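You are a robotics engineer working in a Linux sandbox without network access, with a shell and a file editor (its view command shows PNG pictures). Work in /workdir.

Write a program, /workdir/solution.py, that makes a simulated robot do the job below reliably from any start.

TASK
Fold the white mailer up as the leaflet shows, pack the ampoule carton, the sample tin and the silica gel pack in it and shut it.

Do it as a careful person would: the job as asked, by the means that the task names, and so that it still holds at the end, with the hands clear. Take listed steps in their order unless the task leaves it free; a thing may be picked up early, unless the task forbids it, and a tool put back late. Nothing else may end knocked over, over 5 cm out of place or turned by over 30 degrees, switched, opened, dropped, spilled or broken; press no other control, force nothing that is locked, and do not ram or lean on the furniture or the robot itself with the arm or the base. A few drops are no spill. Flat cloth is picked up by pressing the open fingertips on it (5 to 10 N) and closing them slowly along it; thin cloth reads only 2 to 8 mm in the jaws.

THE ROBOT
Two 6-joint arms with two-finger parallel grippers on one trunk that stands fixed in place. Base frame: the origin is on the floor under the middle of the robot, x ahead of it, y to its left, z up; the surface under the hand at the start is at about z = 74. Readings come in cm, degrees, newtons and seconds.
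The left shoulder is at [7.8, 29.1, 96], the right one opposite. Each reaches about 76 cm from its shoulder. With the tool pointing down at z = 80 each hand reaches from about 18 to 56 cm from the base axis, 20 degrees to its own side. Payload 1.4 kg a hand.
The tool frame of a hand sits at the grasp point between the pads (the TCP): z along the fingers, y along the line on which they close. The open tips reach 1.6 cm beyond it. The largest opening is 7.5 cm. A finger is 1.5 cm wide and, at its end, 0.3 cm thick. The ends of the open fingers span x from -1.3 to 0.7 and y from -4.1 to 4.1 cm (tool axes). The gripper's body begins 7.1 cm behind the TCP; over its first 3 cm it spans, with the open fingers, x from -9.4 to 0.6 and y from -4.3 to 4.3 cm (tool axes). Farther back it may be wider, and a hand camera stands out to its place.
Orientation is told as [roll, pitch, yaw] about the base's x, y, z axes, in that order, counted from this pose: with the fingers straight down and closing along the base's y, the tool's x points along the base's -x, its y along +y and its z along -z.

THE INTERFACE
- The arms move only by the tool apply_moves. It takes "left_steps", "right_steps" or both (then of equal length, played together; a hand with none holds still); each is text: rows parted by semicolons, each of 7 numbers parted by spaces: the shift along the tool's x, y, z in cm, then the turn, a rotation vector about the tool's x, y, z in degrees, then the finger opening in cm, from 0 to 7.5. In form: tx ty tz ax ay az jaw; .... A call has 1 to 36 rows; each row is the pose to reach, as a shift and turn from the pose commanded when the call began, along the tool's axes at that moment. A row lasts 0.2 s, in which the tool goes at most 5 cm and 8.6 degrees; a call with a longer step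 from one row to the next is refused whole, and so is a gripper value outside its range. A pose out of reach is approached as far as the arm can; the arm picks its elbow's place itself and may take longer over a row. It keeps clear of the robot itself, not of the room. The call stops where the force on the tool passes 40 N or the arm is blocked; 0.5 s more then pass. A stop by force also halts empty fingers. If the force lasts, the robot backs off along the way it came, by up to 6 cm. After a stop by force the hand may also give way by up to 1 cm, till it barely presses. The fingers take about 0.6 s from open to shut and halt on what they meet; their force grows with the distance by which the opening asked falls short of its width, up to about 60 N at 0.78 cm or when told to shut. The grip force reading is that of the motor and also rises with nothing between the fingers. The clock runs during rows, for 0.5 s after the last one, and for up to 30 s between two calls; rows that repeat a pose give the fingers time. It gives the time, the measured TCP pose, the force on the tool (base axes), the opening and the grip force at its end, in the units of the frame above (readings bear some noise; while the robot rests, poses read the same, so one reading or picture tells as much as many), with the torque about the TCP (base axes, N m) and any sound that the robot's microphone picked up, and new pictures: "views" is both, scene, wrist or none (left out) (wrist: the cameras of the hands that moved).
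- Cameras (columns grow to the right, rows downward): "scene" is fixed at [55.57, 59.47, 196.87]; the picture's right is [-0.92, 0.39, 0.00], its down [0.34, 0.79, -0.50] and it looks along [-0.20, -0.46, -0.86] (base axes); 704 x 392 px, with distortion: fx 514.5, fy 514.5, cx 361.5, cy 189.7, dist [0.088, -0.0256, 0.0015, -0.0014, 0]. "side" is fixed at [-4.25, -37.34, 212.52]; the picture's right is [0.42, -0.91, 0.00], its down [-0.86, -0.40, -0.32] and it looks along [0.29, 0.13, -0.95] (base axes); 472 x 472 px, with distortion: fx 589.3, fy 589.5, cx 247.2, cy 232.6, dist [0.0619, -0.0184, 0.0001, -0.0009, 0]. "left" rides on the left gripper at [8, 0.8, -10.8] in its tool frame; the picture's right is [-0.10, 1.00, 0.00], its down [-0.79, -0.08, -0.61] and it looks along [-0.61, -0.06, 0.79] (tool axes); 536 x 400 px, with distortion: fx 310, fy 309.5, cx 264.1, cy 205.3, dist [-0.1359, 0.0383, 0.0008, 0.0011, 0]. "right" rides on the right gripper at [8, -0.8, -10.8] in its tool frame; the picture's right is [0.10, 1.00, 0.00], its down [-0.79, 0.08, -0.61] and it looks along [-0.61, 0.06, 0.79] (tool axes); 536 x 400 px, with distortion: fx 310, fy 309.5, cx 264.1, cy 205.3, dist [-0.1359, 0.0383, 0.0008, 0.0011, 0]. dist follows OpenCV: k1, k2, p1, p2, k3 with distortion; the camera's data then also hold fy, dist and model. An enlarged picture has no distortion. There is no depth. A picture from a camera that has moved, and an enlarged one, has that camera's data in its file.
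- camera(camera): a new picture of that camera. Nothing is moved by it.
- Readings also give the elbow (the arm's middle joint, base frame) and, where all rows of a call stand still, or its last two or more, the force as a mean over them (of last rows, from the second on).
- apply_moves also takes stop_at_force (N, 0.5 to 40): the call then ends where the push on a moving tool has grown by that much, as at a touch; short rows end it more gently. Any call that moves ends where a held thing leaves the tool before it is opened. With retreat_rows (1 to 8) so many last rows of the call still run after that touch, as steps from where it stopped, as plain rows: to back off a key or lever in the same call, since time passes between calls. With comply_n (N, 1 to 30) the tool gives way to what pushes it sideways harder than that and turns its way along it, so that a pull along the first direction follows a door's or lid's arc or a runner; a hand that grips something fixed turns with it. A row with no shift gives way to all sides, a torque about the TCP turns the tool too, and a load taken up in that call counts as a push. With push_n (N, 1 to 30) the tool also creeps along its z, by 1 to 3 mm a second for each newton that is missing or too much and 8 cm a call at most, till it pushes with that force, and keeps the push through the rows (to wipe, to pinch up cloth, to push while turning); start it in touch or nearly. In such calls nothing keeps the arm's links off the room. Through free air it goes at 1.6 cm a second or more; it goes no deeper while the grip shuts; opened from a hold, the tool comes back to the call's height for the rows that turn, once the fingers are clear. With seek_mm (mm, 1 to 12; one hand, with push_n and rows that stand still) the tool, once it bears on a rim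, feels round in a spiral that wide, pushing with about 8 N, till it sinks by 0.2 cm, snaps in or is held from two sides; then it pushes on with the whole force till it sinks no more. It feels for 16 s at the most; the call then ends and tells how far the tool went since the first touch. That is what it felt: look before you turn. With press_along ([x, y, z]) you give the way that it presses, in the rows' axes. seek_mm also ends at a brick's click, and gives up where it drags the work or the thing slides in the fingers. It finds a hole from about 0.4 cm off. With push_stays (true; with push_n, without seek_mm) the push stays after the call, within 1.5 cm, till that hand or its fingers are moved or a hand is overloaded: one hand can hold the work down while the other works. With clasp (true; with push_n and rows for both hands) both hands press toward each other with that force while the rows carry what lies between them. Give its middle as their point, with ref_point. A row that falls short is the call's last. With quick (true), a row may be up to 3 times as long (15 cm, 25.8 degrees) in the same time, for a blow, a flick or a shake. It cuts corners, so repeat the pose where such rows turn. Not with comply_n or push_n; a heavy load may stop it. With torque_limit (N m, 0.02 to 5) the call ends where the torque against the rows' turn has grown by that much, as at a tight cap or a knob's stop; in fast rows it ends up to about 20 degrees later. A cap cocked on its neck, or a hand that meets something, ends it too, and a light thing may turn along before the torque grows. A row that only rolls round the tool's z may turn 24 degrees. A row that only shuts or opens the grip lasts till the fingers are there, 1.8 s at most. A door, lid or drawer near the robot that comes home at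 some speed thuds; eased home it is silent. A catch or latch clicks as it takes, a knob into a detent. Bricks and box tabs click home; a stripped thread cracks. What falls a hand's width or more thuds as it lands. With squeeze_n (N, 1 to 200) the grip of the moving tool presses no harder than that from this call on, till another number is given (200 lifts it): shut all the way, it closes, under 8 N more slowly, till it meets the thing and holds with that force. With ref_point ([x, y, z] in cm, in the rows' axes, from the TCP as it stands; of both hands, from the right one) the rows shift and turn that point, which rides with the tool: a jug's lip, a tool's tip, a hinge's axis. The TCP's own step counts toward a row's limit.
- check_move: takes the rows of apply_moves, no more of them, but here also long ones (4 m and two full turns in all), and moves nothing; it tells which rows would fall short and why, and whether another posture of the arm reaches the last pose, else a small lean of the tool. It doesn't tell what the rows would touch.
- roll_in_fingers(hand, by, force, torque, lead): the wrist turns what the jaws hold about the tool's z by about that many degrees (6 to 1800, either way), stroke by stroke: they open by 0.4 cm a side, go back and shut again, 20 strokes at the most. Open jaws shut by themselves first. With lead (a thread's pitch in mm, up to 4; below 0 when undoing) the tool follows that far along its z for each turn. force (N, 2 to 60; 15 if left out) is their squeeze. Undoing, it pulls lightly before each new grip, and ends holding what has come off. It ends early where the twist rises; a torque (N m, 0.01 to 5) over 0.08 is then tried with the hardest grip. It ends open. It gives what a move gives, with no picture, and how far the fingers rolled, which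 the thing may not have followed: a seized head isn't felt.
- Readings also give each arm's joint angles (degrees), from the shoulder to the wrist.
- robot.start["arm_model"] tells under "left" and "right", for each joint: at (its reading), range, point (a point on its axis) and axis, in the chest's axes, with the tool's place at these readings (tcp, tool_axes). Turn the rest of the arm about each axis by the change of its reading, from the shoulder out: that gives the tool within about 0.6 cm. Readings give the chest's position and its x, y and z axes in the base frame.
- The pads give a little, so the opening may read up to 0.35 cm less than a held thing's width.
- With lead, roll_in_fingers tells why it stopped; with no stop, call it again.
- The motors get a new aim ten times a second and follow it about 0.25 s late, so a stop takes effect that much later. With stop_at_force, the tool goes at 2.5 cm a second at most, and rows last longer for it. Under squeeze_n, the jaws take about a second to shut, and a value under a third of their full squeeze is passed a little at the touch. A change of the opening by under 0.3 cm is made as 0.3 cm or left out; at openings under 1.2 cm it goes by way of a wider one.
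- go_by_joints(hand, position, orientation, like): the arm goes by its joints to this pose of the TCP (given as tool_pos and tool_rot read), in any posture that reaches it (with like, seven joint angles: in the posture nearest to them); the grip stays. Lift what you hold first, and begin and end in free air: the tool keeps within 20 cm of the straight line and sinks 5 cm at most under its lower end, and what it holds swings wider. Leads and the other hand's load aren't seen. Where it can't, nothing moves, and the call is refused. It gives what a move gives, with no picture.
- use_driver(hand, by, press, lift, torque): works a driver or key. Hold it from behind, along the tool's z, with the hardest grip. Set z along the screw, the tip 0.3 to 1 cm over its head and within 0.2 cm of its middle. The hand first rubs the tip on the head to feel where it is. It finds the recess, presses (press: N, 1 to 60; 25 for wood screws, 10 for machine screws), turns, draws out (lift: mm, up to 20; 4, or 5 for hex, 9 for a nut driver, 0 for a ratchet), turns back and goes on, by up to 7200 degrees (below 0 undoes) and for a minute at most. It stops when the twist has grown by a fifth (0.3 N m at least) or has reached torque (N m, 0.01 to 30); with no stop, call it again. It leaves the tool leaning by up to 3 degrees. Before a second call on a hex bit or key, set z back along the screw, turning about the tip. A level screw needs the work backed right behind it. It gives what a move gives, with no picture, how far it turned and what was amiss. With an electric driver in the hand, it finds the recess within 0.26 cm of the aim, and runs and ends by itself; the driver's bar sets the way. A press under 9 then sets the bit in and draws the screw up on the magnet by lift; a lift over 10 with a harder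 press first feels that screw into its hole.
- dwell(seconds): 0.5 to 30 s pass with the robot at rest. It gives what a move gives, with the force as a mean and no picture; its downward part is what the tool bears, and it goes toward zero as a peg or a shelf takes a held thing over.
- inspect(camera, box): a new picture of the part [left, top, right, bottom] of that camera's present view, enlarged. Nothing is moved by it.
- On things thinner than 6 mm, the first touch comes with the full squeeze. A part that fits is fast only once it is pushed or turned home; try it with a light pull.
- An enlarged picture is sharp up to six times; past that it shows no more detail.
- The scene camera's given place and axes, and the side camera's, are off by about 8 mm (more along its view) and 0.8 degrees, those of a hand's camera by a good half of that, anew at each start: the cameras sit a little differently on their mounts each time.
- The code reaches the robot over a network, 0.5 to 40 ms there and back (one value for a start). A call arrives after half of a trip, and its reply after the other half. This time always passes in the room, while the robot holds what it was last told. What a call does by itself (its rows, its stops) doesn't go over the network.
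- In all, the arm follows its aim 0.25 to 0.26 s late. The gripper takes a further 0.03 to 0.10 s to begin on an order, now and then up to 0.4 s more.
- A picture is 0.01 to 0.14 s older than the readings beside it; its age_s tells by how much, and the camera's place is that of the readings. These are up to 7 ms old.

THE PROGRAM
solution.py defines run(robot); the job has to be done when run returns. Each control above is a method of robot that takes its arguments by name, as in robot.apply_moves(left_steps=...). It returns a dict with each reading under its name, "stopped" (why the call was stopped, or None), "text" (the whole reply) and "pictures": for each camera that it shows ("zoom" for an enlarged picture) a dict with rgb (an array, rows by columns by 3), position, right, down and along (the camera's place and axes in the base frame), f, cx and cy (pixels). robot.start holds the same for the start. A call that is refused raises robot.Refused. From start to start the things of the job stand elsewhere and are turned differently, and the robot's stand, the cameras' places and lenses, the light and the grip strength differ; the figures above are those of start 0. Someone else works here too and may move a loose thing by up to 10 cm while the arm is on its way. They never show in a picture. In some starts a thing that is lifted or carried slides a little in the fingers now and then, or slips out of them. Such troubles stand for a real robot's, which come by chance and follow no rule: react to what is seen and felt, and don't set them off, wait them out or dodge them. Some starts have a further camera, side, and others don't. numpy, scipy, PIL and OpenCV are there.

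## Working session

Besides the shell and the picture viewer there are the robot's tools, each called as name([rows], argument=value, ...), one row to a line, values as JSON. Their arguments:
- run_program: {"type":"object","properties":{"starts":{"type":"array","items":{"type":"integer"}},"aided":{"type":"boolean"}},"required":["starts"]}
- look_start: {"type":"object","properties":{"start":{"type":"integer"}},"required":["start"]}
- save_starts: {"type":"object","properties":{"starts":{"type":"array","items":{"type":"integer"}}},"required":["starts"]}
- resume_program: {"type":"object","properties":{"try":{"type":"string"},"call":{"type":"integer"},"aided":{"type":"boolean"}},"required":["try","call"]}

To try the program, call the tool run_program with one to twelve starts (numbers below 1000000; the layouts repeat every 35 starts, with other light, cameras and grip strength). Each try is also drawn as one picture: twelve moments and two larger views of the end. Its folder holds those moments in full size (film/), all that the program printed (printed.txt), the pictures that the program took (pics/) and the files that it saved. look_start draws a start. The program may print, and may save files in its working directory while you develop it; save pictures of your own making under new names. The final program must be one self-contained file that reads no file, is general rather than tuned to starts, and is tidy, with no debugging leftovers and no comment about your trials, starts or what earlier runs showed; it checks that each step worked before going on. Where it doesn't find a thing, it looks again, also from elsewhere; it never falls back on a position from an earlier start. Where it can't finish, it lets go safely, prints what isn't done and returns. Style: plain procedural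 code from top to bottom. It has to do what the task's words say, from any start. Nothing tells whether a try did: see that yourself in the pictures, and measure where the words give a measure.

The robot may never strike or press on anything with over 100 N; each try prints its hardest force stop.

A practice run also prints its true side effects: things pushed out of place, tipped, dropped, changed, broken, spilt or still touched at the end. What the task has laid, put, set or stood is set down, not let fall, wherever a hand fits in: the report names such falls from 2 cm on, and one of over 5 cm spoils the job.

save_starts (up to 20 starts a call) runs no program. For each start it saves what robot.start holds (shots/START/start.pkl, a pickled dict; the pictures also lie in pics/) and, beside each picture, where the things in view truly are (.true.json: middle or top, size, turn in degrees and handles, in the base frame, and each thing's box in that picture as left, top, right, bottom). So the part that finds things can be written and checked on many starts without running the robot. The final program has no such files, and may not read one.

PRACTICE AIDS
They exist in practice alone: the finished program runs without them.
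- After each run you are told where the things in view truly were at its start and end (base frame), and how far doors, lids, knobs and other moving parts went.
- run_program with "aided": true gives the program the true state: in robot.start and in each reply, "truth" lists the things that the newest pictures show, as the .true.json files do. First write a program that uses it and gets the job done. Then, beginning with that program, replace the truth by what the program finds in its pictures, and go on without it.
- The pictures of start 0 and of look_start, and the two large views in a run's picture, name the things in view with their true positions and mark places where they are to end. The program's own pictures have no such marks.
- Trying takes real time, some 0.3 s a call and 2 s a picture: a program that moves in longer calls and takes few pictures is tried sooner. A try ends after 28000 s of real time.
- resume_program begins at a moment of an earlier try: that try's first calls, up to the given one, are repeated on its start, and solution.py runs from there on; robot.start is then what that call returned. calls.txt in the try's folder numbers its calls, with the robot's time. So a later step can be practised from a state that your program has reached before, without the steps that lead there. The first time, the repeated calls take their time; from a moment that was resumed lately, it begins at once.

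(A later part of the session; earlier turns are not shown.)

View /workdir/runs/120_start139/film.png

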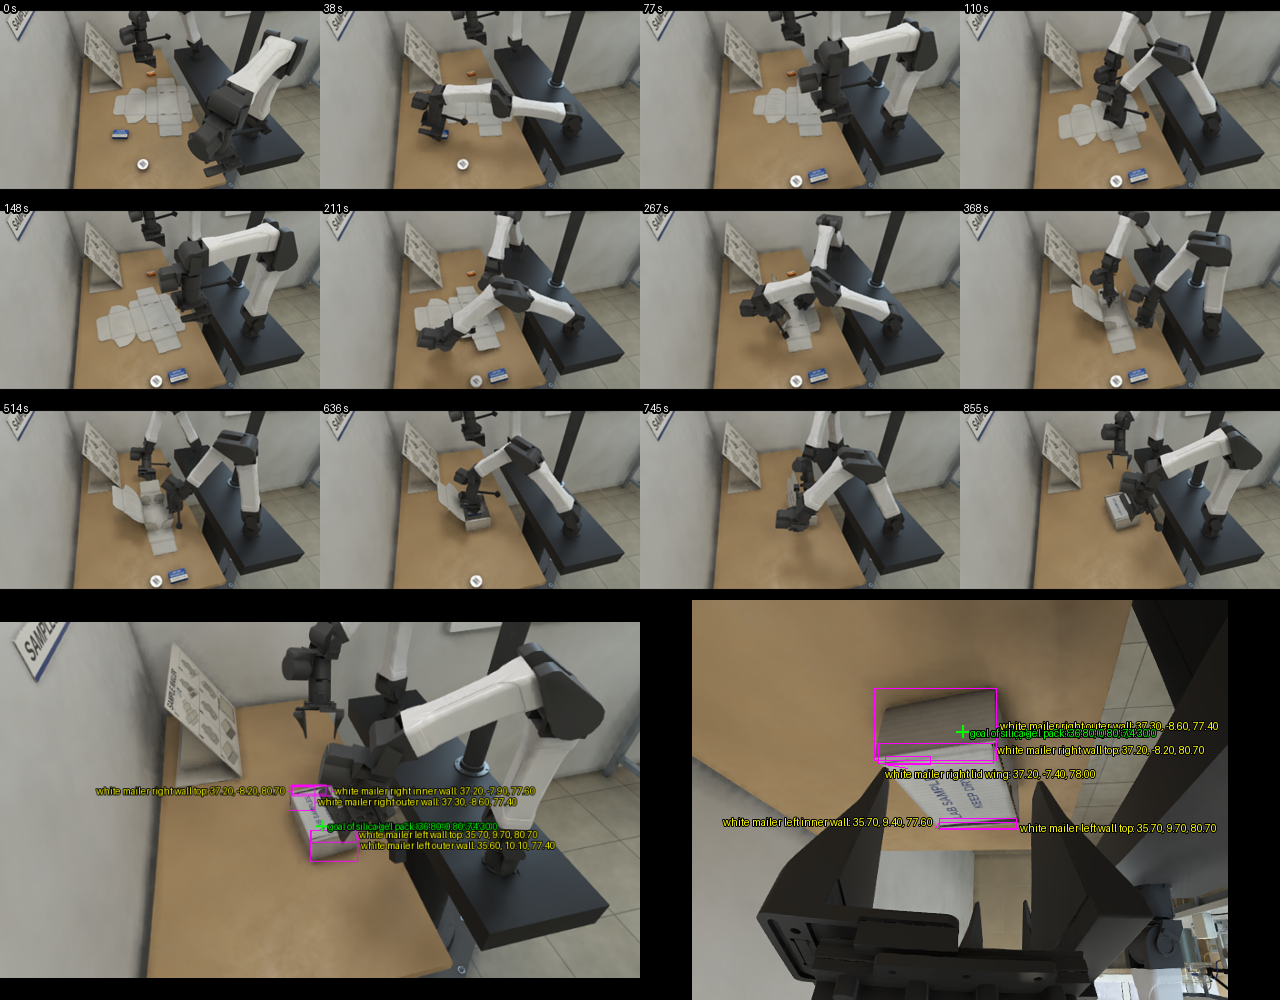

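```bash
cd /workdir && cat src/head.py src/vision.py src/calib.py src/table.py
```

```text
"""Fold the white mailer, pack the carton, the tin and the gel pack in it and shut it.

Lengths are in cm and angles in degrees unless a name says otherwise."""
import re

import cv2
import numpy as np
from scipy.ndimage import map_coordinates, maximum_filter, uniform_filter
from scipy.spatial.transform import Rotation

HANDS = ("left", "right")
CAMERAS = (*HANDS, "scene")
S = {}


class Trouble(Exception):
    """A step did not work and cannot be made good."""


def turn(axis, degrees):
    """The rotation about a unit axis."""
    x, y, z = axis
    k = np.array([[0, -z, y], [z, 0, -x], [-y, x, 0.0]])
    a = np.radians(degrees)
    return np.eye(3) + np.sin(a) * k + (1 - np.cos(a)) * (k @ k)


def from_vector(degrees):
    size = np.linalg.norm(degrees)
    return turn(np.asarray(degrees) / size, size) if size > 1e-12 else np.eye(3)


def to_vector(rot):
    return np.degrees(Rotation.from_matrix(rot).as_rotvec())


def unit(v):
    v = np.asarray(v, float)
    return v / np.linalg.norm(v, axis=-1, keepdims=True)


def wrap(degrees):
    return (degrees + 180) % 360 - 180


def cross(a, b):
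    return a[..., [1, 2, 0]] * b[..., [2, 0, 1]] - a[..., [2, 0, 1]] * b[..., [1, 2, 0]]


X, Y, Z = np.eye(3)
# ---------------------------------------------------------------- pictures
def camera_axes(picture):
    return np.column_stack([picture["right"], picture["down"], picture["along"]])


def shot_of(name, picture):
    """A picture together with what is needed to work out later where its camera truly was."""
    shot = dict(name=name, rgb=picture["rgb"], f=np.array([picture["f"], picture.get("fy", picture["f"])]),
                middle=np.array([picture["cx"], picture["cy"]]), dist=np.array(picture.get("dist", np.zeros(5))),
                given=(np.array(picture["position"]), Rotation.from_matrix(camera_axes(picture)).as_matrix()),
                arms={hand: (read_joints(hand), S["reply"][hand + "_width"]) for hand in HANDS})
    if name in HANDS:
        shot["q"], shot["jaw"] = shot["arms"][name]
        p, rot, points, axes = chain(name, shot["q"])
        load = force(name) * (np.linalg.norm(force(name)) > 7)
        shot.update(load=np.linalg.norm(load), torques=weight_torques(name, shot["q"]) + cross(axes, (p - points) / 100) @ load)
        shot["mount"] = (rot.T @ (shot["given"][0] - p), rot.T @ shot["given"][1])
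    return prepare(shot)


def camera_pose(shot, error=None):
    name = shot["name"]
    if name in HANDS:
        error = S["error"][name] if error is None else error
        p, rot = true_chain(name, shot["q"], error, shot["torques"])[:2]
        return p + rot @ (shot["mount"][0] + error[18:21]), rot @ from_vector(error[21:24]) @ shot["mount"][1]
    error = S["error"].get(name, np.zeros(6)) if error is None else error
    return shot["given"][0] + error[:3], from_vector(error[3:]) @ shot["given"][1]


def look(name, box=None):
    if box is None:
        return shot_of(name, S["robot"].camera(camera=name)["pictures"][name])
    return shot_of(name, S["robot"].inspect(camera=name, box=[int(v) for v in box])["pictures"]["zoom"])


def project(shot, points, pose=None):
    """Pixels of points, and whether they are in the picture."""
    p, rot = shot["pose"] if pose is None else pose
    local = (points - p) @ rot
    xy = local[..., :2] / np.maximum(local[..., 2:], 1e-3)
    x, y = xy[..., 0], xy[..., 1]
    r = np.minimum(x * x + y * y, 3.0)
    k1, k2, p1, p2, k3 = shot["dist"]
    gain = 1 + r * (k1 + r * (k2 + r * k3))
    pixels = np.stack([x * gain + 2 * p1 * x * y + p2 * (r + 2 * x * x),
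                       y * gain + 2 * p2 * x * y + p1 * (r + 2 * y * y)], -1) * shot["f"] + shot["middle"]
    height, width = shot["rgb"].shape[:2]
    inside = ((r < 2.0) & (local[..., 2] > 1) & (pixels[..., 0] > 2) & (pixels[..., 0] < width - 3)
              & (pixels[..., 1] > 2) & (pixels[..., 1] < height - 3))
    return pixels, inside


def nudged(pose, change):
    return pose[0] + change[:3], from_vector(change[3:6]) @ pose[1]


def sample(image, pixels):
    return map_coordinates(image, [pixels[..., 1], pixels[..., 0]], order=1, mode="nearest")


def fingertips_in(shot):
    """Pixels of the two open fingertips in a hand's own picture, or None where they don't stand out."""
    grey = cv2.GaussianBlur(shot["rgb"].max(2).astype(np.float32), (0, 0), 0.7)
    found = []
    for side in (-1, 1):
        corner = np.array([0.52, side * (shot["jaw"] / 2 + 0.17), 1.6])
        u, v = project(shot, corner, shot["mount"])[0].astype(int)
        patch = cv2.resize(grey[v - 35:v + 50, u - 40:u + 40], None, fx=4, fy=4, interpolation=cv2.INTER_LINEAR)
        dark, light = np.percentile(patch, 4), np.percentile(patch, 55)
        _, labels, stats, _ = cv2.connectedComponentsWithStats((patch < (dark + light) / 2).astype(np.uint8))
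        low = np.bincount(labels[-1], minlength=2)[1:]
        if light < 1.8 * dark + 15 or low.max() == 0:
            return None
        rows, columns = np.nonzero(labels == 1 + low.argmax())
        top = rows.min()
        if top < 4 or (rows == top + 24).sum() > 70:
            return None
        found.append([u - 40 + (columns[rows <= top + 10].mean() - 1.5) / 4, v - 35 + (top - 1.0) / 4])
    return np.array(found)
# ---------------------------------------------------------------- the flat blank as a calibration target
def on_blank(x, y):
    return any(cv2.pointPolygonTest(np.array(panel[3], np.float32), (float(x), float(y)), False) >= 0
               for panel in PANELS.values())


def make_outline():
    """Points on the flat blank's rim and slots, with the direction that leads off the card."""
    points, outward = [], []
    for panel in PANELS.values():
        corners = np.array(panel[3])
        for a, b in zip(corners, np.roll(corners, -1, 0)):
            count = max(1, int(np.linalg.norm(b - a) / 0.5))
            normal = unit([b[1] - a[1], a[0] - b[0]])
            for p in a + np.outer((np.arange(count) + 0.5) / count, b - a):
                by_tab = abs(p[0]) > 22.8 and 1.9 < abs(p[1]) < 4.4
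                for n in (normal, -normal):
                    if not (by_tab or on_blank(*(p + 0.1 * n)) or on_blank(*(p + 0.8 * n))):
                        points.append([*p, CARD])
                        outward.append([*n, 0])
    for sx in (1, -1):
        for sy in (1, -1):
            for y in (2.3, 2.8, 3.4, 4.0):
                points += [[8.75 * sx + 0.24 * e, sy * y, CARD] for e in (1, -1)]
                outward += [[-e, 0, 0] for e in (1, -1)]
            points += [[8.75 * sx, sy * y, CARD] for y in (1.9, 4.4)]
            outward += [[0, sy * e, 0] for e in (1, -1)]
    return np.array(points), np.array(outward, float)


OUTLINE, OUTWARD = make_outline()


def box_frame(place=None):
    """Origin and axes of the mailer that lies at place = (x, y, heading)."""
    x, y, heading = S["box"] if place is None else place
    return np.array([x, y, TABLE]), turn(Z, heading)


def sight_blank(shot, place):
    """Fit the camera's pose to the outline of the flat blank, which seems to lie at place.

    Adds the pose in the blank's frame to the shot."""
    image = cv2.GaussianBlur(shot["rgb"].astype(np.float32), (0, 0), 0.7)
    origin, axes = box_frame(place)
    start = (axes.T @ (shot["pose"][0] - origin), axes.T @ shot["pose"][1])
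    bright = np.percentile(image[..., 0], 80)
    change = np.zeros(6)
    for radius in (20, 12, 8, 5, 3, 3, 3):
        pose = nudged(start, change)
        pixels, inside = project(shot, OUTLINE, pose)
        along = unit(project(shot, OUTLINE + 0.01 * cross(OUTWARD, Z), pose)[0] - pixels + 1e-9)
        normal = project(shot, OUTLINE + 0.01 * OUTWARD, pose)[0] - pixels + 1e-9
        normal = unit(normal - along * (normal * along).sum(1, keepdims=True) + 1e-12)
        offsets = np.arange(-radius - 2, radius + 2.1, 0.5)
        lines = pixels[:, None] + offsets[None, :, None] * normal[:, None]
        blue, red, white = (sample(plane, lines) for plane in (image[..., 2], image[..., 0], shot["white"]))
        drop = (blue[:, 2:-6] - blue[:, 6:-2]) * (red[:, 8:] > 0.45 * bright) * (white[:, :-8] > 0.45)
        offsets = offsets[4:-4]
        best = np.clip((drop * (1 - 0.5 * (offsets / radius) ** 2)).argmax(1), 1, len(offsets) - 2)
        a, b, c = (drop[np.arange(len(best)), best + k] for k in (-1, 0, 1))
        found = offsets[best] + 0.5 * np.clip(0.5 * (a - c) / np.minimum(a - 2 * b + c, -1e-6), -1, 1)
        use = inside & (b > 0.08 * bright)
        if use.sum() < 40:
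            return False
        jac = np.column_stack([((project(shot, OUTLINE, nudged(start, change + 1e-3 * e))[0] - pixels) * normal).sum(1)
                               for e in np.eye(6)])[use] / 1e-3
        prior = np.diag(1 / np.array([1, 1, 1, 3.5, 3.5, 3.5]) ** 2) * (radius / 6) ** 2 * (9 if radius > 10 else 1)
        step = np.zeros(6)
        for _ in range(6):
            weight = 1 / (1 + ((found[use] - jac @ step) / (radius / 6)) ** 2)
            step = np.linalg.solve(jac.T @ (jac * weight[:, None]) + prior, jac.T @ (weight * found[use]) - prior @ change)
        change = change + step
    good = np.abs(found[use] - jac @ step) < 1
    if good.sum() < 50 or good.mean() < 0.7:
        return False
    spread = np.linalg.inv(jac[good].T @ jac[good] / 1.5 ** 2 + 1e-6 * np.eye(6))
    spread += np.diag(np.array([0.05, 0.05, 0.04, 0.1, 0.1, 0.1]) ** 2)
    shot.update(sighted=nudged(start, change), weight=np.linalg.cholesky(np.linalg.inv(spread)).T, lay=len(S["lays"]) - 1)
    return True


def calibrate():
    """Find the arms' and cameras' errors and the places where the blank lay from all sightings of it."""
    shots = S["sightings"]
    names = [*HANDS, "scene"]
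    mean = np.r_[ERROR_MEAN, ERROR_MEAN, np.zeros(6)]
    spread = np.r_[ERROR_SPREAD, ERROR_SPREAD, 0.8, 0.8, 1.0, 0.7, 0.7, 0.7]
    parts = dict(zip(names, (slice(0, 24), slice(24, 48), slice(48, 54))))

    def shot_misfit(shot, values):
        error = values[parts[shot["name"]]]
        origin, axes = box_frame(values[54 + 3 * shot["lay"]:57 + 3 * shot["lay"]])
        p, rot = camera_pose(shot, error)
        off = np.r_[axes.T @ (p - origin) - shot["sighted"][0], to_vector(axes.T @ rot @ shot["sighted"][1].T)]
        misfit = shot["weight"] @ off
        if shot.get("tips") is not None:
            mount = (shot["mount"][0] + error[18:21], from_vector(error[21:24]) @ shot["mount"][1])
            corners = np.array([[0.52, side * (shot["jaw"] / 2 + 0.17), 1.6] for side in (-1, 1)])
            misfit = np.r_[misfit, (project(shot, corners, mount)[0] - shot["tips"]).ravel() / 1.5]
        return misfit

    values = np.r_[S["error"]["left"], S["error"]["right"], S["error"].get("scene", np.zeros(6)), np.ravel(S["lays"])]
    prior = np.diag(np.r_[1 / spread ** 2, np.full(len(values) - 54, 1e-4)])
    centre = np.r_[mean, values[54:]]
    for count in range(6):
        normal, gradient = prior.copy(), prior @ (values - centre)
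        for shot in shots:
            misfit = shot_misfit(shot, values)
            used = [*range(54)[parts[shot["name"]]], *range(54 + 3 * shot["lay"], 57 + 3 * shot["lay"])]
            jac = np.zeros((len(misfit), len(values)))
            for i in used:
                jac[:, i] = (shot_misfit(shot, values + 1e-4 * (np.arange(len(values)) == i)) - misfit) / 1e-4
            shot["misfit"] = np.sqrt(np.mean(misfit[:6] ** 2))
            size = np.r_[np.full(6, shot["misfit"]), np.abs(misfit[6:])]
            weighted = jac.T / (1 + (count > 1) * (size / 2.5) ** 2)
            normal += weighted @ jac
            gradient += weighted @ misfit
        values = values - np.linalg.solve(normal, gradient)
    S["error"] = {name: values[parts[name]] for name in names}
    S["lays"] = list(values[54:].reshape(-1, 3))
    S["box"] = S["lays"][-1].copy()
# ---------------------------------------------------------------- what lies on the table
CELL = 0.5
CORNER = np.array([10.0, -66.0])
CELLS = CORNER + CELL * np.dstack(np.mgrid[:160, :264])
MIDDLE = (np.abs(CELLS - (45, 0)) < (15, 35)).all(2)


def from_above(shot, image, points):
    """The image's values at points on or over the table; NaN where the shot does not show them."""
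    pixels, inside = project(shot, points)
    pixels = pixels.astype(np.float32)
    values = cv2.remap(image, pixels, None, cv2.INTER_LINEAR)
    values[~inside | (cv2.remap(shot["hidden"], pixels, None, cv2.INTER_NEAREST) > 0)] = np.nan
    return values


def at_height(points, height):
    return np.concatenate([points, np.full((*points.shape[:-1], 1), TABLE + height)], -1)


def table_tone(shot):
    """The tint and the brightness that the bare table has in a shot."""
    tint, light = (from_above(shot, shot[key], at_height(CELLS, 0))[MIDDLE] for key in ("tint", "light"))
    bright = light > 0.6 * np.nanpercentile(light, 75)
    bare = bright & (tint < np.percentile(tint[bright], 15) + 0.12)
    return np.median(tint[bare]), np.median(light[bare])


def blank_mask(heading, margin=0):
    """The flat blank's cells around the middle of its base."""
    points = CELL * np.dstack(np.mgrid[-72:73, -72:73]) @ turn(Z, heading)[:2, :2]
    mask = cv2.morphologyEx((panel_at(points) >= 0).astype(np.uint8), cv2.MORPH_CLOSE, np.ones((3, 3)))
    return distance_to(mask) <= margin


def distance_to(mask):
    return CELL * cv2.distanceTransform((mask == 0).astype(np.uint8), cv2.DIST_L2, 5)


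def blank_scores(shot, headings):
    """How well the flat blank fits a shot, for each heading and each cell."""
    white = np.nan_to_num(1 - 2 * np.clip(np.abs(from_above(shot, shot["white"], at_height(CELLS, CARD)) - 1), 0, 1))
    return np.array([cv2.filter2D(white, -1, (2.5 * blank_mask(heading) - 1.5 * blank_mask(heading, 3)).astype(np.float32),
                                  borderType=cv2.BORDER_CONSTANT) for heading in headings])


def best_place(scores, headings):
    k, i, j = np.unravel_index(scores.argmax(), scores.shape)
    return np.r_[CELLS[i, j], headings[k]]


def find_blank(shots):
    """Roughly where the flat blank lies, however it is turned."""
    headings, total = np.arange(-180, 180, 6), 0
    for shot in shots:
        total = total + maximum_filter(blank_scores(shot, headings), (3, 13, 13), mode=("wrap", "nearest", "nearest"))
    return best_place(uniform_filter(total, (3, 9, 9), mode=("wrap", "nearest", "nearest")), headings)


def seeming_place(shot):
    """Where the blank seems to lie in a shot whose camera may be several cm and degrees off."""
    headings = S["box"][2] + np.arange(-10, 11, 2)
    scores = blank_scores(shot, headings)
    scores[:, np.abs(CELLS - S["box"][:2]).max(2) > 7] = -np.inf
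    return best_place(scores, headings)


def map_table(shots):
    """Find the table's edges and what stands in the way of the blank and the hands."""
    brown = lit = 0
    for shot in shots:
        white, light = (from_above(shot, shot[key], at_height(CELLS, 0)) for key in ("white", "light"))
        light /= table_tone(shot)[1]
        brown = brown + ((white < 0.3) & (light > 0.3))
        lit = lit + ((np.abs(white + 0.1) < 0.45) & (light > 0.7))
    lit = cv2.morphologyEx((lit > 0).astype(np.uint8), cv2.MORPH_OPEN, np.ones((4, 4)))
    rows, columns = np.nonzero(lit.sum(1) * CELL > 15)[0], np.nonzero(lit.sum(0) * CELL > 12)[0]
    S["edges"] = CELLS[[rows[0], rows[-1]], [columns[0], columns[-1]]]
    covered = (brown == 0) & ~drawn(blank_mask(S["box"][2], 1), S["box"]) & on_table(CELLS, 0)
    covered = cv2.morphologyEx(covered.astype(np.uint8), cv2.MORPH_OPEN, np.ones((15, 15)))
    beyond = (CELLS[..., 0] > S["edges"][1, 0] + 1) | (CELLS[..., 1] < S["edges"][0, 1] - 3)
    S["room"] = distance_to((covered > 0) | beyond)


def on_table(points, margin):
    return ((points >= S["edges"][0] + margin) & (points <= S["edges"][1] - margin)).all(-1)


def drawn(mask, place):
    """The table's cells that a mask covers when its middle is at place."""
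    offset = (place[:2] - CORNER) / CELL - np.array(mask.shape) // 2
    return cv2.warpAffine(mask.astype(np.uint8), np.array([[1, 0, offset[1]], [0, 1, offset[0]]]), CELLS.shape[1::-1]) > 0


def value_at(cells, points):
    i, j = np.moveaxis(np.clip((points[..., :2] - CORNER) / CELL + 0.5, 0, np.array(cells.shape) - 1).astype(int), -1, 0)
    return cells[i, j]


# The things to pack: length, width, and between which values of whiteness their own colour lies.
THINGS = {"carton": (7.0, 4.2, 2.0, 20), "gel pack": (5.0, 3.2, -20, -1.2), "tin": (4.6, 4.6, 0.45, 2.5)}
THICK = 1.7


def outside_of(name, place, points):
    """How far points lie outside the footprint of a thing."""
    local = (points[..., :2] - place[:2]) @ turn(Z, place[2])[:2, :2]
    if name == "tin":
        return np.linalg.norm(local, axis=-1) - THINGS[name][0] / 2
    over = np.abs(local) - np.array(THINGS[name][:2]) / 2
    return np.linalg.norm(over.clip(0), axis=-1) + over.max(-1).clip(None, 0)


def patch_of(middle, reach, cell):
    count = int(reach / cell)
    return np.asarray(middle)[:2] + cell * np.dstack(np.mgrid[-count:count + 1, -count:count + 1])


def match_thing(name, shots, cells, headings):
    """The place among cells at which a thing's colour and footprint fit the shots best, and how well (up to 1)."""
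    solid = own = seen = 0
    for shot in shots:
        foot, top = (from_above(shot, shot["white"], at_height(cells, height)) for height in (0, THICK))
        foot = top if name == "tin" else foot  # its bright side mirrors the table
        shown = np.isfinite(foot + top)
        solid = solid + (np.minimum(np.abs(foot + 0.1), np.abs(top + 0.1)) > 0.45)
        own = own + shown * (top > THINGS[name][2]) * (top < THINGS[name][3])
        seen = seen + shown
    solid, own = (np.float32(count / np.maximum(seen, 1)) for count in (solid, own))

    def mean(values, mask):
        return cv2.filter2D(values, -1, np.float32(mask / mask.sum()), borderType=cv2.BORDER_CONSTANT)

    scores, around = [], patch_of((0, 0), 5.5, cells[1, 0, 0] - cells[0, 0, 0])
    for heading in headings:
        out = outside_of(name, (0, 0, heading), around)
        contrast = mean(solid, out < 0) - mean(np.where(seen > 0, solid, np.float32(0.6)), (out > 0) & (out < 1.2))
        scores.append(contrast * (mean(own, out < 0) * contrast.clip(0) if name == "tin" else (5 * mean(own, out < 0)).clip(0, 1)))
    scores = np.array(scores) * on_table(cells, 0) * (value_at(S["room"], cells) > 0)
    for other, place in S["things"].items():
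        if other != name:
            scores *= outside_of(other, place, cells) > 1
    k, i, j = np.unravel_index(scores.argmax(), scores.shape)
    return np.r_[cells[i, j], headings[k]], scores.max()


def find_thing(name, shots):
    """Bring a thing's place in S["things"] up to date. Gives whether the shots show it."""
    place, _ = match_thing(name, shots, CELLS, np.arange(0, 1 if name == "tin" else 180, 15))
    headings = place[2] + (np.zeros(1) if name == "tin" else np.arange(-21, 22, 1.5))
    place, fit = match_thing(name, shots, patch_of(place, 7, 0.1), headings)
    if fit > 0.4:
        S["things"][name] = place
    return fit > 0.4
```

```bash
cd /workdir && ls && wc -l solution.py && cat src/main.py
```

```text
build.py
exp
pics
runs
shots
solution.py
src
start0
tmp
tools
2232 solution.py
STEPS = [(get_bearings, "finding the mailer and the things"), (lay_out, "laying the blank out"),
         (calibrate_closely, "taking its measure"), (fold_walls, "folding the front and back walls up"),
         (fold_all_ears, "folding the ears in"), (fold_sides, "folding the side walls"),
         (pack, "packing"), (shut, "shutting the lid")]


def run(robot):
    set_up(robot)
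    for number, (step, _) in enumerate(STEPS):
        try:
            step()
        except (Trouble, robot.Refused) as trouble:
            print("Stopped: %s. Not done: %s." % (trouble, "; ".join(what for _, what in STEPS[number:])))
            back_off()
            return
    print("The mailer is folded, packed and shut.")
```

```bash
cd /workdir && cat > tools/unused.py <<'EOF'
import ast,sys,collections
src=open('solution.py').read()
t=ast.parse(src)
uses=collections.Counter(n.id for n in ast.walk(t) if isinstance(n,ast.Name) and isinstance(n.ctx,ast.Load))
for n in t.body:
    if isinstance(n,ast.FunctionDef):
        if not uses[n.name]: print('unused fn',n.name)
        stores=collections.Counter(m.id for m in ast.walk(n) if isinstance(m,ast.Name) and isinstance(m.ctx,ast.Store))
        loads=collections.Counter(m.id for m in ast.walk(n) if isinstance(m,ast.Name) and isinstance(m.ctx,ast.Load))
        for k in stores:
            if not loads[k] and k!='_': print('unused local',n.name,k)
        for a in n.args.args+n.args.kwonlyargs:
            if not loads[a.arg]: print('unused arg',n.name,a.arg)
    elif isinstance(n,ast.Assign):
        for m in ast.walk(n):
            if isinstance(m,ast.Name) and isinstance(m.ctx,ast.Store) and not uses[m.id]: print('unused global',m.id)
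    elif isinstance(n,(ast.Import,ast.ImportFrom)):
        for a in n.names:
            nm=(a.asname or a.name).split('.')[0]
            if not uses[nm]: print('unused import',nm)
names=[n.name for n in t.body if isinstance(n,ast.FunctionDef)]
print([k for k,v in collections.Counter(names).items() if v>1])
import builtins
defined=set(names)|set(dir(builtins))
for n in ast.walk(t):
    if isinstance(n,ast.Name) and isinstance(n.ctx,ast.Store): defined.add(n.id)
    if isinstance(n,ast.arg): defined.add(n.arg)
    if isinstance(n,(ast.FunctionDef,ast.ClassDef)): defined.add(n.name)
    if isinstance(n,ast.ExceptHandler) and n.name: defined.add(n.name)
    if isinstance(n,(ast.Import,ast.ImportFrom)):
        for a in n.names: defined.add((a.asname or a.name).split('.')[0])
print('undefined',[k for k in uses if k not in defined])
print('max line',max(map(len,src.splitlines())))
EOF
python3 tools/unused.py; wc -l src/*.py; sed -n 1,330p solution.py
```

```text
unused local fingertips_in stats
unused fn run
[]
undefined []
max line 136
   239 src/arm.py
   373 src/arrange.py
   122 src/calib.py
   342 src/fold.py
    50 src/head.py
   188 src/lid.py
    16 src/main.py
    59 src/model.py
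    77 src/pack.py
    64 src/steps.py
   267 src/survey.py
   154 src/table.py
   175 src/touch.py
    80 src/vision.py
  2206 total
"""Fold the white mailer, pack the carton, the tin and the gel pack in it and shut it.

Lengths are in cm and angles in degrees unless a name says otherwise."""
import re

import cv2
import numpy as np
from scipy.ndimage import map_coordinates, maximum_filter, uniform_filter
from scipy.spatial.transform import Rotation

HANDS = ("left", "right")
CAMERAS = (*HANDS, "scene")
S = {}


class Trouble(Exception):
    """A step did not work and cannot be made good."""


def turn(axis, degrees):
    """The rotation about a unit axis."""
    x, y, z = axis
    k = np.array([[0, -z, y], [z, 0, -x], [-y, x, 0.0]])
    a = np.radians(degrees)
    return np.eye(3) + np.sin(a) * k + (1 - np.cos(a)) * (k @ k)


def from_vector(degrees):
    size = np.linalg.norm(degrees)
    return turn(np.asarray(degrees) / size, size) if size > 1e-12 else np.eye(3)


def to_vector(rot):
    return np.degrees(Rotation.from_matrix(rot).as_rotvec())


def unit(v):
    v = np.asarray(v, float)
    return v / np.linalg.norm(v, axis=-1, keepdims=True)


def wrap(degrees):
    return (degrees + 180) % 360 - 180


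def cross(a, b):
    return a[..., [1, 2, 0]] * b[..., [2, 0, 1]] - a[..., [2, 0, 1]] * b[..., [1, 2, 0]]


X, Y, Z = np.eye(3)


# ---------------------------------------------------------------- the mailer's shape
TABLE = 74.0
CARD = 0.25


def mirrored(outline):
    return [(-x, y) for x, y in outline]


def flipped(outline):
    return [(x, -y) for x, y in outline]


def make_panels():
    """Name -> (parent, point on the crease, crease direction, outline), all as on the flat blank.

    x runs to the mailer's right and y toward its lid. A positive angle folds a panel up."""
    ear = [(9.0, 6.15), (14.2, 6.25), (14.55, 6.65), (14.55, 10.6), (12.05, 12.0), (9.0, 12.25)]
    wall = [(9.32, -6.05), (15.83, -6.05), (15.83, 6.05), (9.32, 6.05)]
    top = [(15.83, -5.7), (16.5, -5.7), (16.5, 5.7), (15.83, 5.7)]
    inner = [(16.5, -5.68), (22.92, -5.37), (22.92, 5.37), (16.5, 5.68)]
    wing = [(8.21, 12.65), (9.8, 13.1), (11.2, 14.1), (12.6, 15.7), (13.88, 17.7), (13.88, 21.45), (8.21, 23.4)]
    tuck = [(7.83, 23.84), (7.83, 27.8), (7.25, 29.1), (5.9, 29.7)]
    notch = [(1.0, -12.42), (0.7, -11.7), (0.0, -11.42), (-0.7, -11.7), (-1.0, -12.42)]
    panels = {
        "base": (None, (0, -5.9), (1, 0), [(-9.32, -5.9), (9.32, -5.9), (9.32, 5.9), (-9.32, 5.9)]),
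        "front": ("base", (0, -5.9), (-1, 0), [(-9.0, -12.42), (-9.0, -5.9), (9.0, -5.9), (9.0, -12.42)] + notch),
        "back": ("base", (0, 5.9), (1, 0), [(-9.0, 5.9), (9.0, 5.9), (9.0, 12.4), (-9.0, 12.4)]),
        "lid": ("back", (0, 12.4), (1, 0), [(-8.21, 12.4), (8.21, 12.4), (8.21, 23.84), (-8.21, 23.84)]),
        "tuck": ("lid", (0, 23.84), (1, 0), tuck + mirrored(tuck)[::-1]),
    }
    for name, s in (("R", 1), ("L", -1)):
        side = list if s > 0 else mirrored
        panels["front ear " + name] = ("front", (9.0 * s, 0), (0, -s), side(flipped(ear)))
        panels["back ear " + name] = ("back", (9.0 * s, 0), (0, -s), side(ear))
        panels["wall " + name] = ("base", (9.32 * s, 0), (0, -s), side(wall))
        panels["top " + name] = ("wall " + name, (15.83 * s, 0), (0, -s), side(top))
        panels["inner " + name] = ("top " + name, (16.5 * s, 0), (0, -s), side(inner))
        panels["wing " + name] = ("lid", (8.21 * s, 0), (0, -s), side(wing))
    return panels


PANELS = make_panels()


def panel_frames(angles):
    """Name -> (rotation, shift) that take a panel from the flat blank to its place when the creases have these angles."""
    frames = {}
    for name, (parent, point, direction, _) in PANELS.items():
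        rot, shift = frames.get(parent, (np.eye(3), np.zeros(3)))
        bend, point = turn((*direction, 0), angles.get(name, 0)), np.array([*point, CARD / 2])
        frames[name] = (rot @ bend, shift + rot @ (point - bend @ point))
    return frames


def on_panel(name, angles, x, y, off=0.0):
    """Where a point of a panel is in the mailer's frame; off leads from the card's middle to its inner face."""
    rot, shift = panel_frames(angles)[name]
    return rot @ (x, y, CARD / 2 + off) + shift


# ---------------------------------------------------------------- the arms
JOINTS = [0, 1, 3, 4, 5, 6]
DOWN = np.diag([-1.0, 1.0, -1.0])
TIP = np.array([-0.12, 0.0, 1.6])
STIFFNESS = np.array([260, 330, 320, 22, 17, 10.0])  # of the joints, N m per radian
# What is unknown about an arm: joint zeros, sag, base shift, base tilt, camera shift, camera tilt.
ERROR_MEAN = np.r_[np.zeros(6), 0, 0.03, 0.04, 0.55, 0.15, 0, np.zeros(12)]
ERROR_SPREAD = np.r_[0.4, 0.4, 0.4, 2.5, 2.5, 2.5, 0.001, 0.05, 0.08, 0.15, 0.2, 0.001,
                     1.2, 1.2, 0.8, 0.3, 0.4, 0.1, 0.45, 0.45, 0.45, 0.45, 0.45, 0.45]


def from_rpy(rpy):
    return turn(Z, rpy[2]) @ turn(Y, rpy[1]) @ turn(X, rpy[0]) @ DOWN


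def to_rpy(rot):
    return Rotation.from_matrix(rot @ DOWN).as_euler("xyz", degrees=True)


def set_up(robot):
    start = robot.start
    chest, axes = np.array(start["chest position"]), np.array(start["chest axes"]).T
    S.update(robot=robot, reply=start, arm={}, error={}, aim={}, jaw={}, meant={}, clicks=0, locked={},
             angles=dict.fromkeys(PANELS, 0.0), tints={}, things={}, lays=[], sightings=[])
    for hand in HANDS:
        m = start["arm_model"][hand]
        S["arm"][hand] = dict(
            at=np.array(m["at"])[JOINTS], limits=np.array(m["range"])[JOINTS],
            points=np.array(m["point"])[JOINTS] @ axes.T + chest, axes=unit(np.array(m["axis"])[JOINTS] @ axes.T),
            tcp=axes @ m["tcp"] + chest, rot=Rotation.from_matrix(axes @ np.array(m["tool_axes"]).T).as_matrix())
        S["error"][hand] = ERROR_MEAN.copy()
        S["aim"][hand] = read_pose(hand)
        S["jaw"][hand] = start[hand + "_width"]


def read_pose(hand):
    return np.array(S["reply"][hand + "_tool_pos"]), from_rpy(S["reply"][hand + "_tool_rot"])


def read_joints(hand):
    return np.array(S["reply"][hand + "_joint angles"])[JOINTS]


def chain(hand, q):
    """The TCP's place and axes, and each joint's place and axis, as the motors would read them."""
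    arm = S["arm"][hand]
    rot, shift, points, axes = np.eye(3), np.zeros(3), [], []
    for point, axis, angle in zip(arm["points"], arm["axes"], q - arm["at"]):
        points.append(rot @ point + shift)
        axes.append(rot @ axis)
        rot = rot @ turn(axis, angle)
        shift = points[-1] - rot @ point
    return rot @ arm["tcp"] + shift, rot @ arm["rot"], np.array(points), np.array(axes)


def weight_torques(hand, q):
    p, rot, points, axes = chain(hand, q)
    middles = [(points[1] + points[2]) / 2, (points[2] + points[3]) / 2, points[4], p + rot @ (-4.4, 0, -10)]
    torques = np.zeros(6)
    for middle, mass, last in zip(middles, (1.3, 1.0, 0.7, 0.8), (2, 3, 4, 6)):
        torques[:last] += (axes[:last] * cross(middle - points[:last], -0.098 * mass * Z)).sum(1)
    return torques


def true_chain(hand, q, error=None, torques=None):
    """Like chain, but where the arm truly is."""
    error = S["error"][hand] if error is None else error
    torques = weight_torques(hand, q) if torques is None else torques
    p, rot, points, axes = chain(hand, q + error[:6] + error[6:12] * torques)
    foot, tilt = S["arm"][hand]["points"][0], from_vector(error[15:18])
    shift = foot + error[12:15] - tilt @ foot
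    return tilt @ p + shift, tilt @ rot, points @ tilt.T + shift, axes @ tilt.T


def solve(hand, tip, rot, q, rounds=30):
    """The joint readings that truly bring the fingertips to a pose, and by how much they miss it.

    Near the end of the reach the attitude gives way before the place does."""
    low, high = (S["arm"][hand]["limits"] + (2, -2)).T
    low[2] = 12
    for weight in (20, 4):
        for _ in range(rounds):
            p, now, points, axes = true_chain(hand, q)
            p = p + now @ TIP
            miss = np.r_[tip - p, np.radians(weight * to_vector(rot @ now.T))]
            if np.linalg.norm(miss) < 0.01:
                return q, 0.0
            jac = np.vstack([cross(axes, p - points).T, weight * axes.T])
            for _ in range(2):
                step = np.degrees(np.linalg.solve(jac.T @ jac + (0.5 + miss @ miss) * np.eye(6), jac.T @ miss))
                jac[:, ((q <= low) & (step < 0)) | ((q >= high) & (step > 0))] = 0
            q = np.clip(q + step * min(1, 25 / max(np.abs(step).max(), 1e-9)), low, high)
    return q, np.linalg.norm(miss)


def tip_pose(hand):
    """Where the middle between the fingertips truly is, and the tool's axes."""
    q = read_joints(hand)
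    p, rot = true_chain(hand, q)[:2]
    p = p + read_pose(hand)[0] - chain(hand, q)[0]
    return p + rot @ TIP, rot


def aimed_pose(hand):
    """The true pose that the arm was last told to take, and the joint readings that go with it."""
    p, rot = S["aim"][hand]
    q = read_joints(hand)
    for _ in range(4):
        now, now_rot, points, axes = chain(hand, q)
        jac = np.vstack([cross(axes, now - points).T, 20 * axes.T])
        miss = np.r_[p - now, np.radians(20 * to_vector(rot @ now_rot.T))]
        q = q + np.degrees(np.linalg.solve(jac.T @ jac + 0.5 * np.eye(6), jac.T @ miss))
    p, rot = true_chain(hand, q)[:2]
    return p + rot @ TIP, rot, q


def bridge(start, end):
    """Rows that lead from one (TCP place, axes) to another (TCP place, axes, opening) in allowed steps."""
    twist = to_vector(end[1] @ start[1].T)
    count = int(max(np.linalg.norm(end[0] - start[0]) / 1.0, np.linalg.norm(twist) / 4)) + 1
    return [(start[0] + t * (end[0] - start[0]), from_vector(t * twist) @ start[1], end[2])
            for t in np.arange(1, count + 1) / count]


def padded(rows):
    count = max(map(len, rows.values()))
    return {hand: poses + poses[-1:] * (count - len(poses)) for hand, poses in rows.items()}


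def as_steps(hand, poses):
    """Poses (TCP place, axes, opening) in the form that the robot takes."""
    p0, rot0 = S["aim"][hand]
    return {hand + "_steps": ";".join(
        " ".join("%.3f" % v for v in (*(rot0.T @ (p - p0)), *to_vector(rot0.T @ rot), np.clip(jaw, 0, 7.5)))
        for p, rot, jaw in poses)}


def send(rows, carrying=False, **options):
    """Play rows of (TCP place, axes, opening) as the motors read them, for one hand or both.

    Card that slides out of the jaws ends a call; the remaining rows are then played on.
    Gives False if the touch that was asked for by stop_at_force came."""
    for hand in rows:
        S["meant"].pop(hand, None)
    while len(next(iter(rows.values()))):
        steps = {}
        for hand, poses in rows.items():
            steps.update(as_steps(hand, poses[:36]))
        reply = S["reply"] = S["robot"].apply_moves(**steps, **options)
        S["clicks"] += sum(line.count("click") for line in reply["text"].split("\n") if "heard" in line)
        for hand, poses in rows.items():
            S["aim"][hand], S["jaw"][hand] = poses[:36][-1][:2], poses[:36][-1][2]
        if reply["stopped"] and "left the tool" in reply["stopped"] and not carrying:
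            row = int(re.search(r"row (\d+)", reply["stopped"]).group(1))
            rest = {hand: rows[hand][min(row, len(rows[hand]) - 1):] if hand in rows else [(*S["aim"][hand], S["jaw"][hand])]
                    for hand in HANDS}
            S["aim"] = {hand: read_pose(hand) for hand in HANDS}
            lead = padded({hand: bridge(S["aim"][hand], rest[hand][0]) for hand in HANDS})
            rows = padded({hand: lead[hand] + rest[hand][1:] for hand in HANDS})
        elif reply["stopped"]:
            S["aim"], S["meant"] = {hand: read_pose(hand) for hand in HANDS}, {}
            if "stop_at_force" in options and "left the tool" not in reply["stopped"]:
                return False
            raise Trouble(reply["stopped"])
        else:
            for hand in rows:
                short = re.search(hand + " hand out of reach.*", reply["text"])
                if short:
                    take_up_aim(hand)
                    raise Trouble(short.group())
            rows = {hand: poses[36:] for hand, poses in rows.items()}
    return True


def take_up_aim(hand):
    """Make the robot aim at the pose that the hand has, after a call that left its aim unknown."""
    p, rot = S["aim"][hand] = read_pose(hand)
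    S["meant"].pop(hand, None)
    try:
        S["reply"] = S["robot"].go_by_joints(hand=hand, position=p.tolist(), orientation=to_rpy(rot).tolist())
    except S["robot"].Refused:
        pass


def move(paths, step=2.5, **options):
    """Take the fingertips through true poses (tip, axes, opening[, push in N]), at most step cm in a row.

    paths holds one list of poses for each hand that moves; the lists are played together.
    A push is made by aiming the soft joints beyond the pose."""
    paths = {hand: [(np.asarray(pose[0], float), *pose[1:], np.zeros(3))[:4] for pose in path] for hand, path in paths.items()}
    last = {hand: meant_pose(hand) for hand in paths}
    joints = {hand: aimed_pose(hand)[2] for hand in paths}
    rows = {hand: [] for hand in paths}
    for i in range(max(map(len, paths.values()))):
        goals = {hand: path[min(i, len(path) - 1)] for hand, path in paths.items()}
        turns = {hand: to_vector(goals[hand][1] @ last[hand][1].T) for hand in paths}
        count = max(max(np.linalg.norm(goals[hand][0] - last[hand][0]) / step,
                        np.linalg.norm(goals[hand][3] - last[hand][3]) / 5,
                        np.linalg.norm(turns[hand]) / min(7.0, 3 + 2.5 * step), 1) for hand in paths)
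        count = int(np.ceil(count - 1e-6))
        for hand in paths:
            (p0, rot0, jaw0, push0), (p1, _, jaw1, push1) = last[hand], goals[hand]
            for t in np.arange(1, count + 1) / count:
                tip = p0 + t * (p1 - p0)
                q, miss = solve(hand, tip, from_vector(t * turns[hand]) @ rot0, joints[hand])
                if miss > 1.5:
                    raise Trouble("the %s hand cannot reach %s" % (hand, np.round(p1, 1)))
                joints[hand] = q
                points, axes = chain(hand, q)[2:]
                give = np.degrees(cross(axes, (tip - points) / 100) @ (push0 + t * (push1 - push0)) / STIFFNESS)
                rows[hand].append((*chain(hand, q + give)[:2], jaw0 + t * (jaw1 - jaw0)))
        last = goals
    done = send(rows, **options)
    if done:
        S["meant"].update(last)
    return done
```

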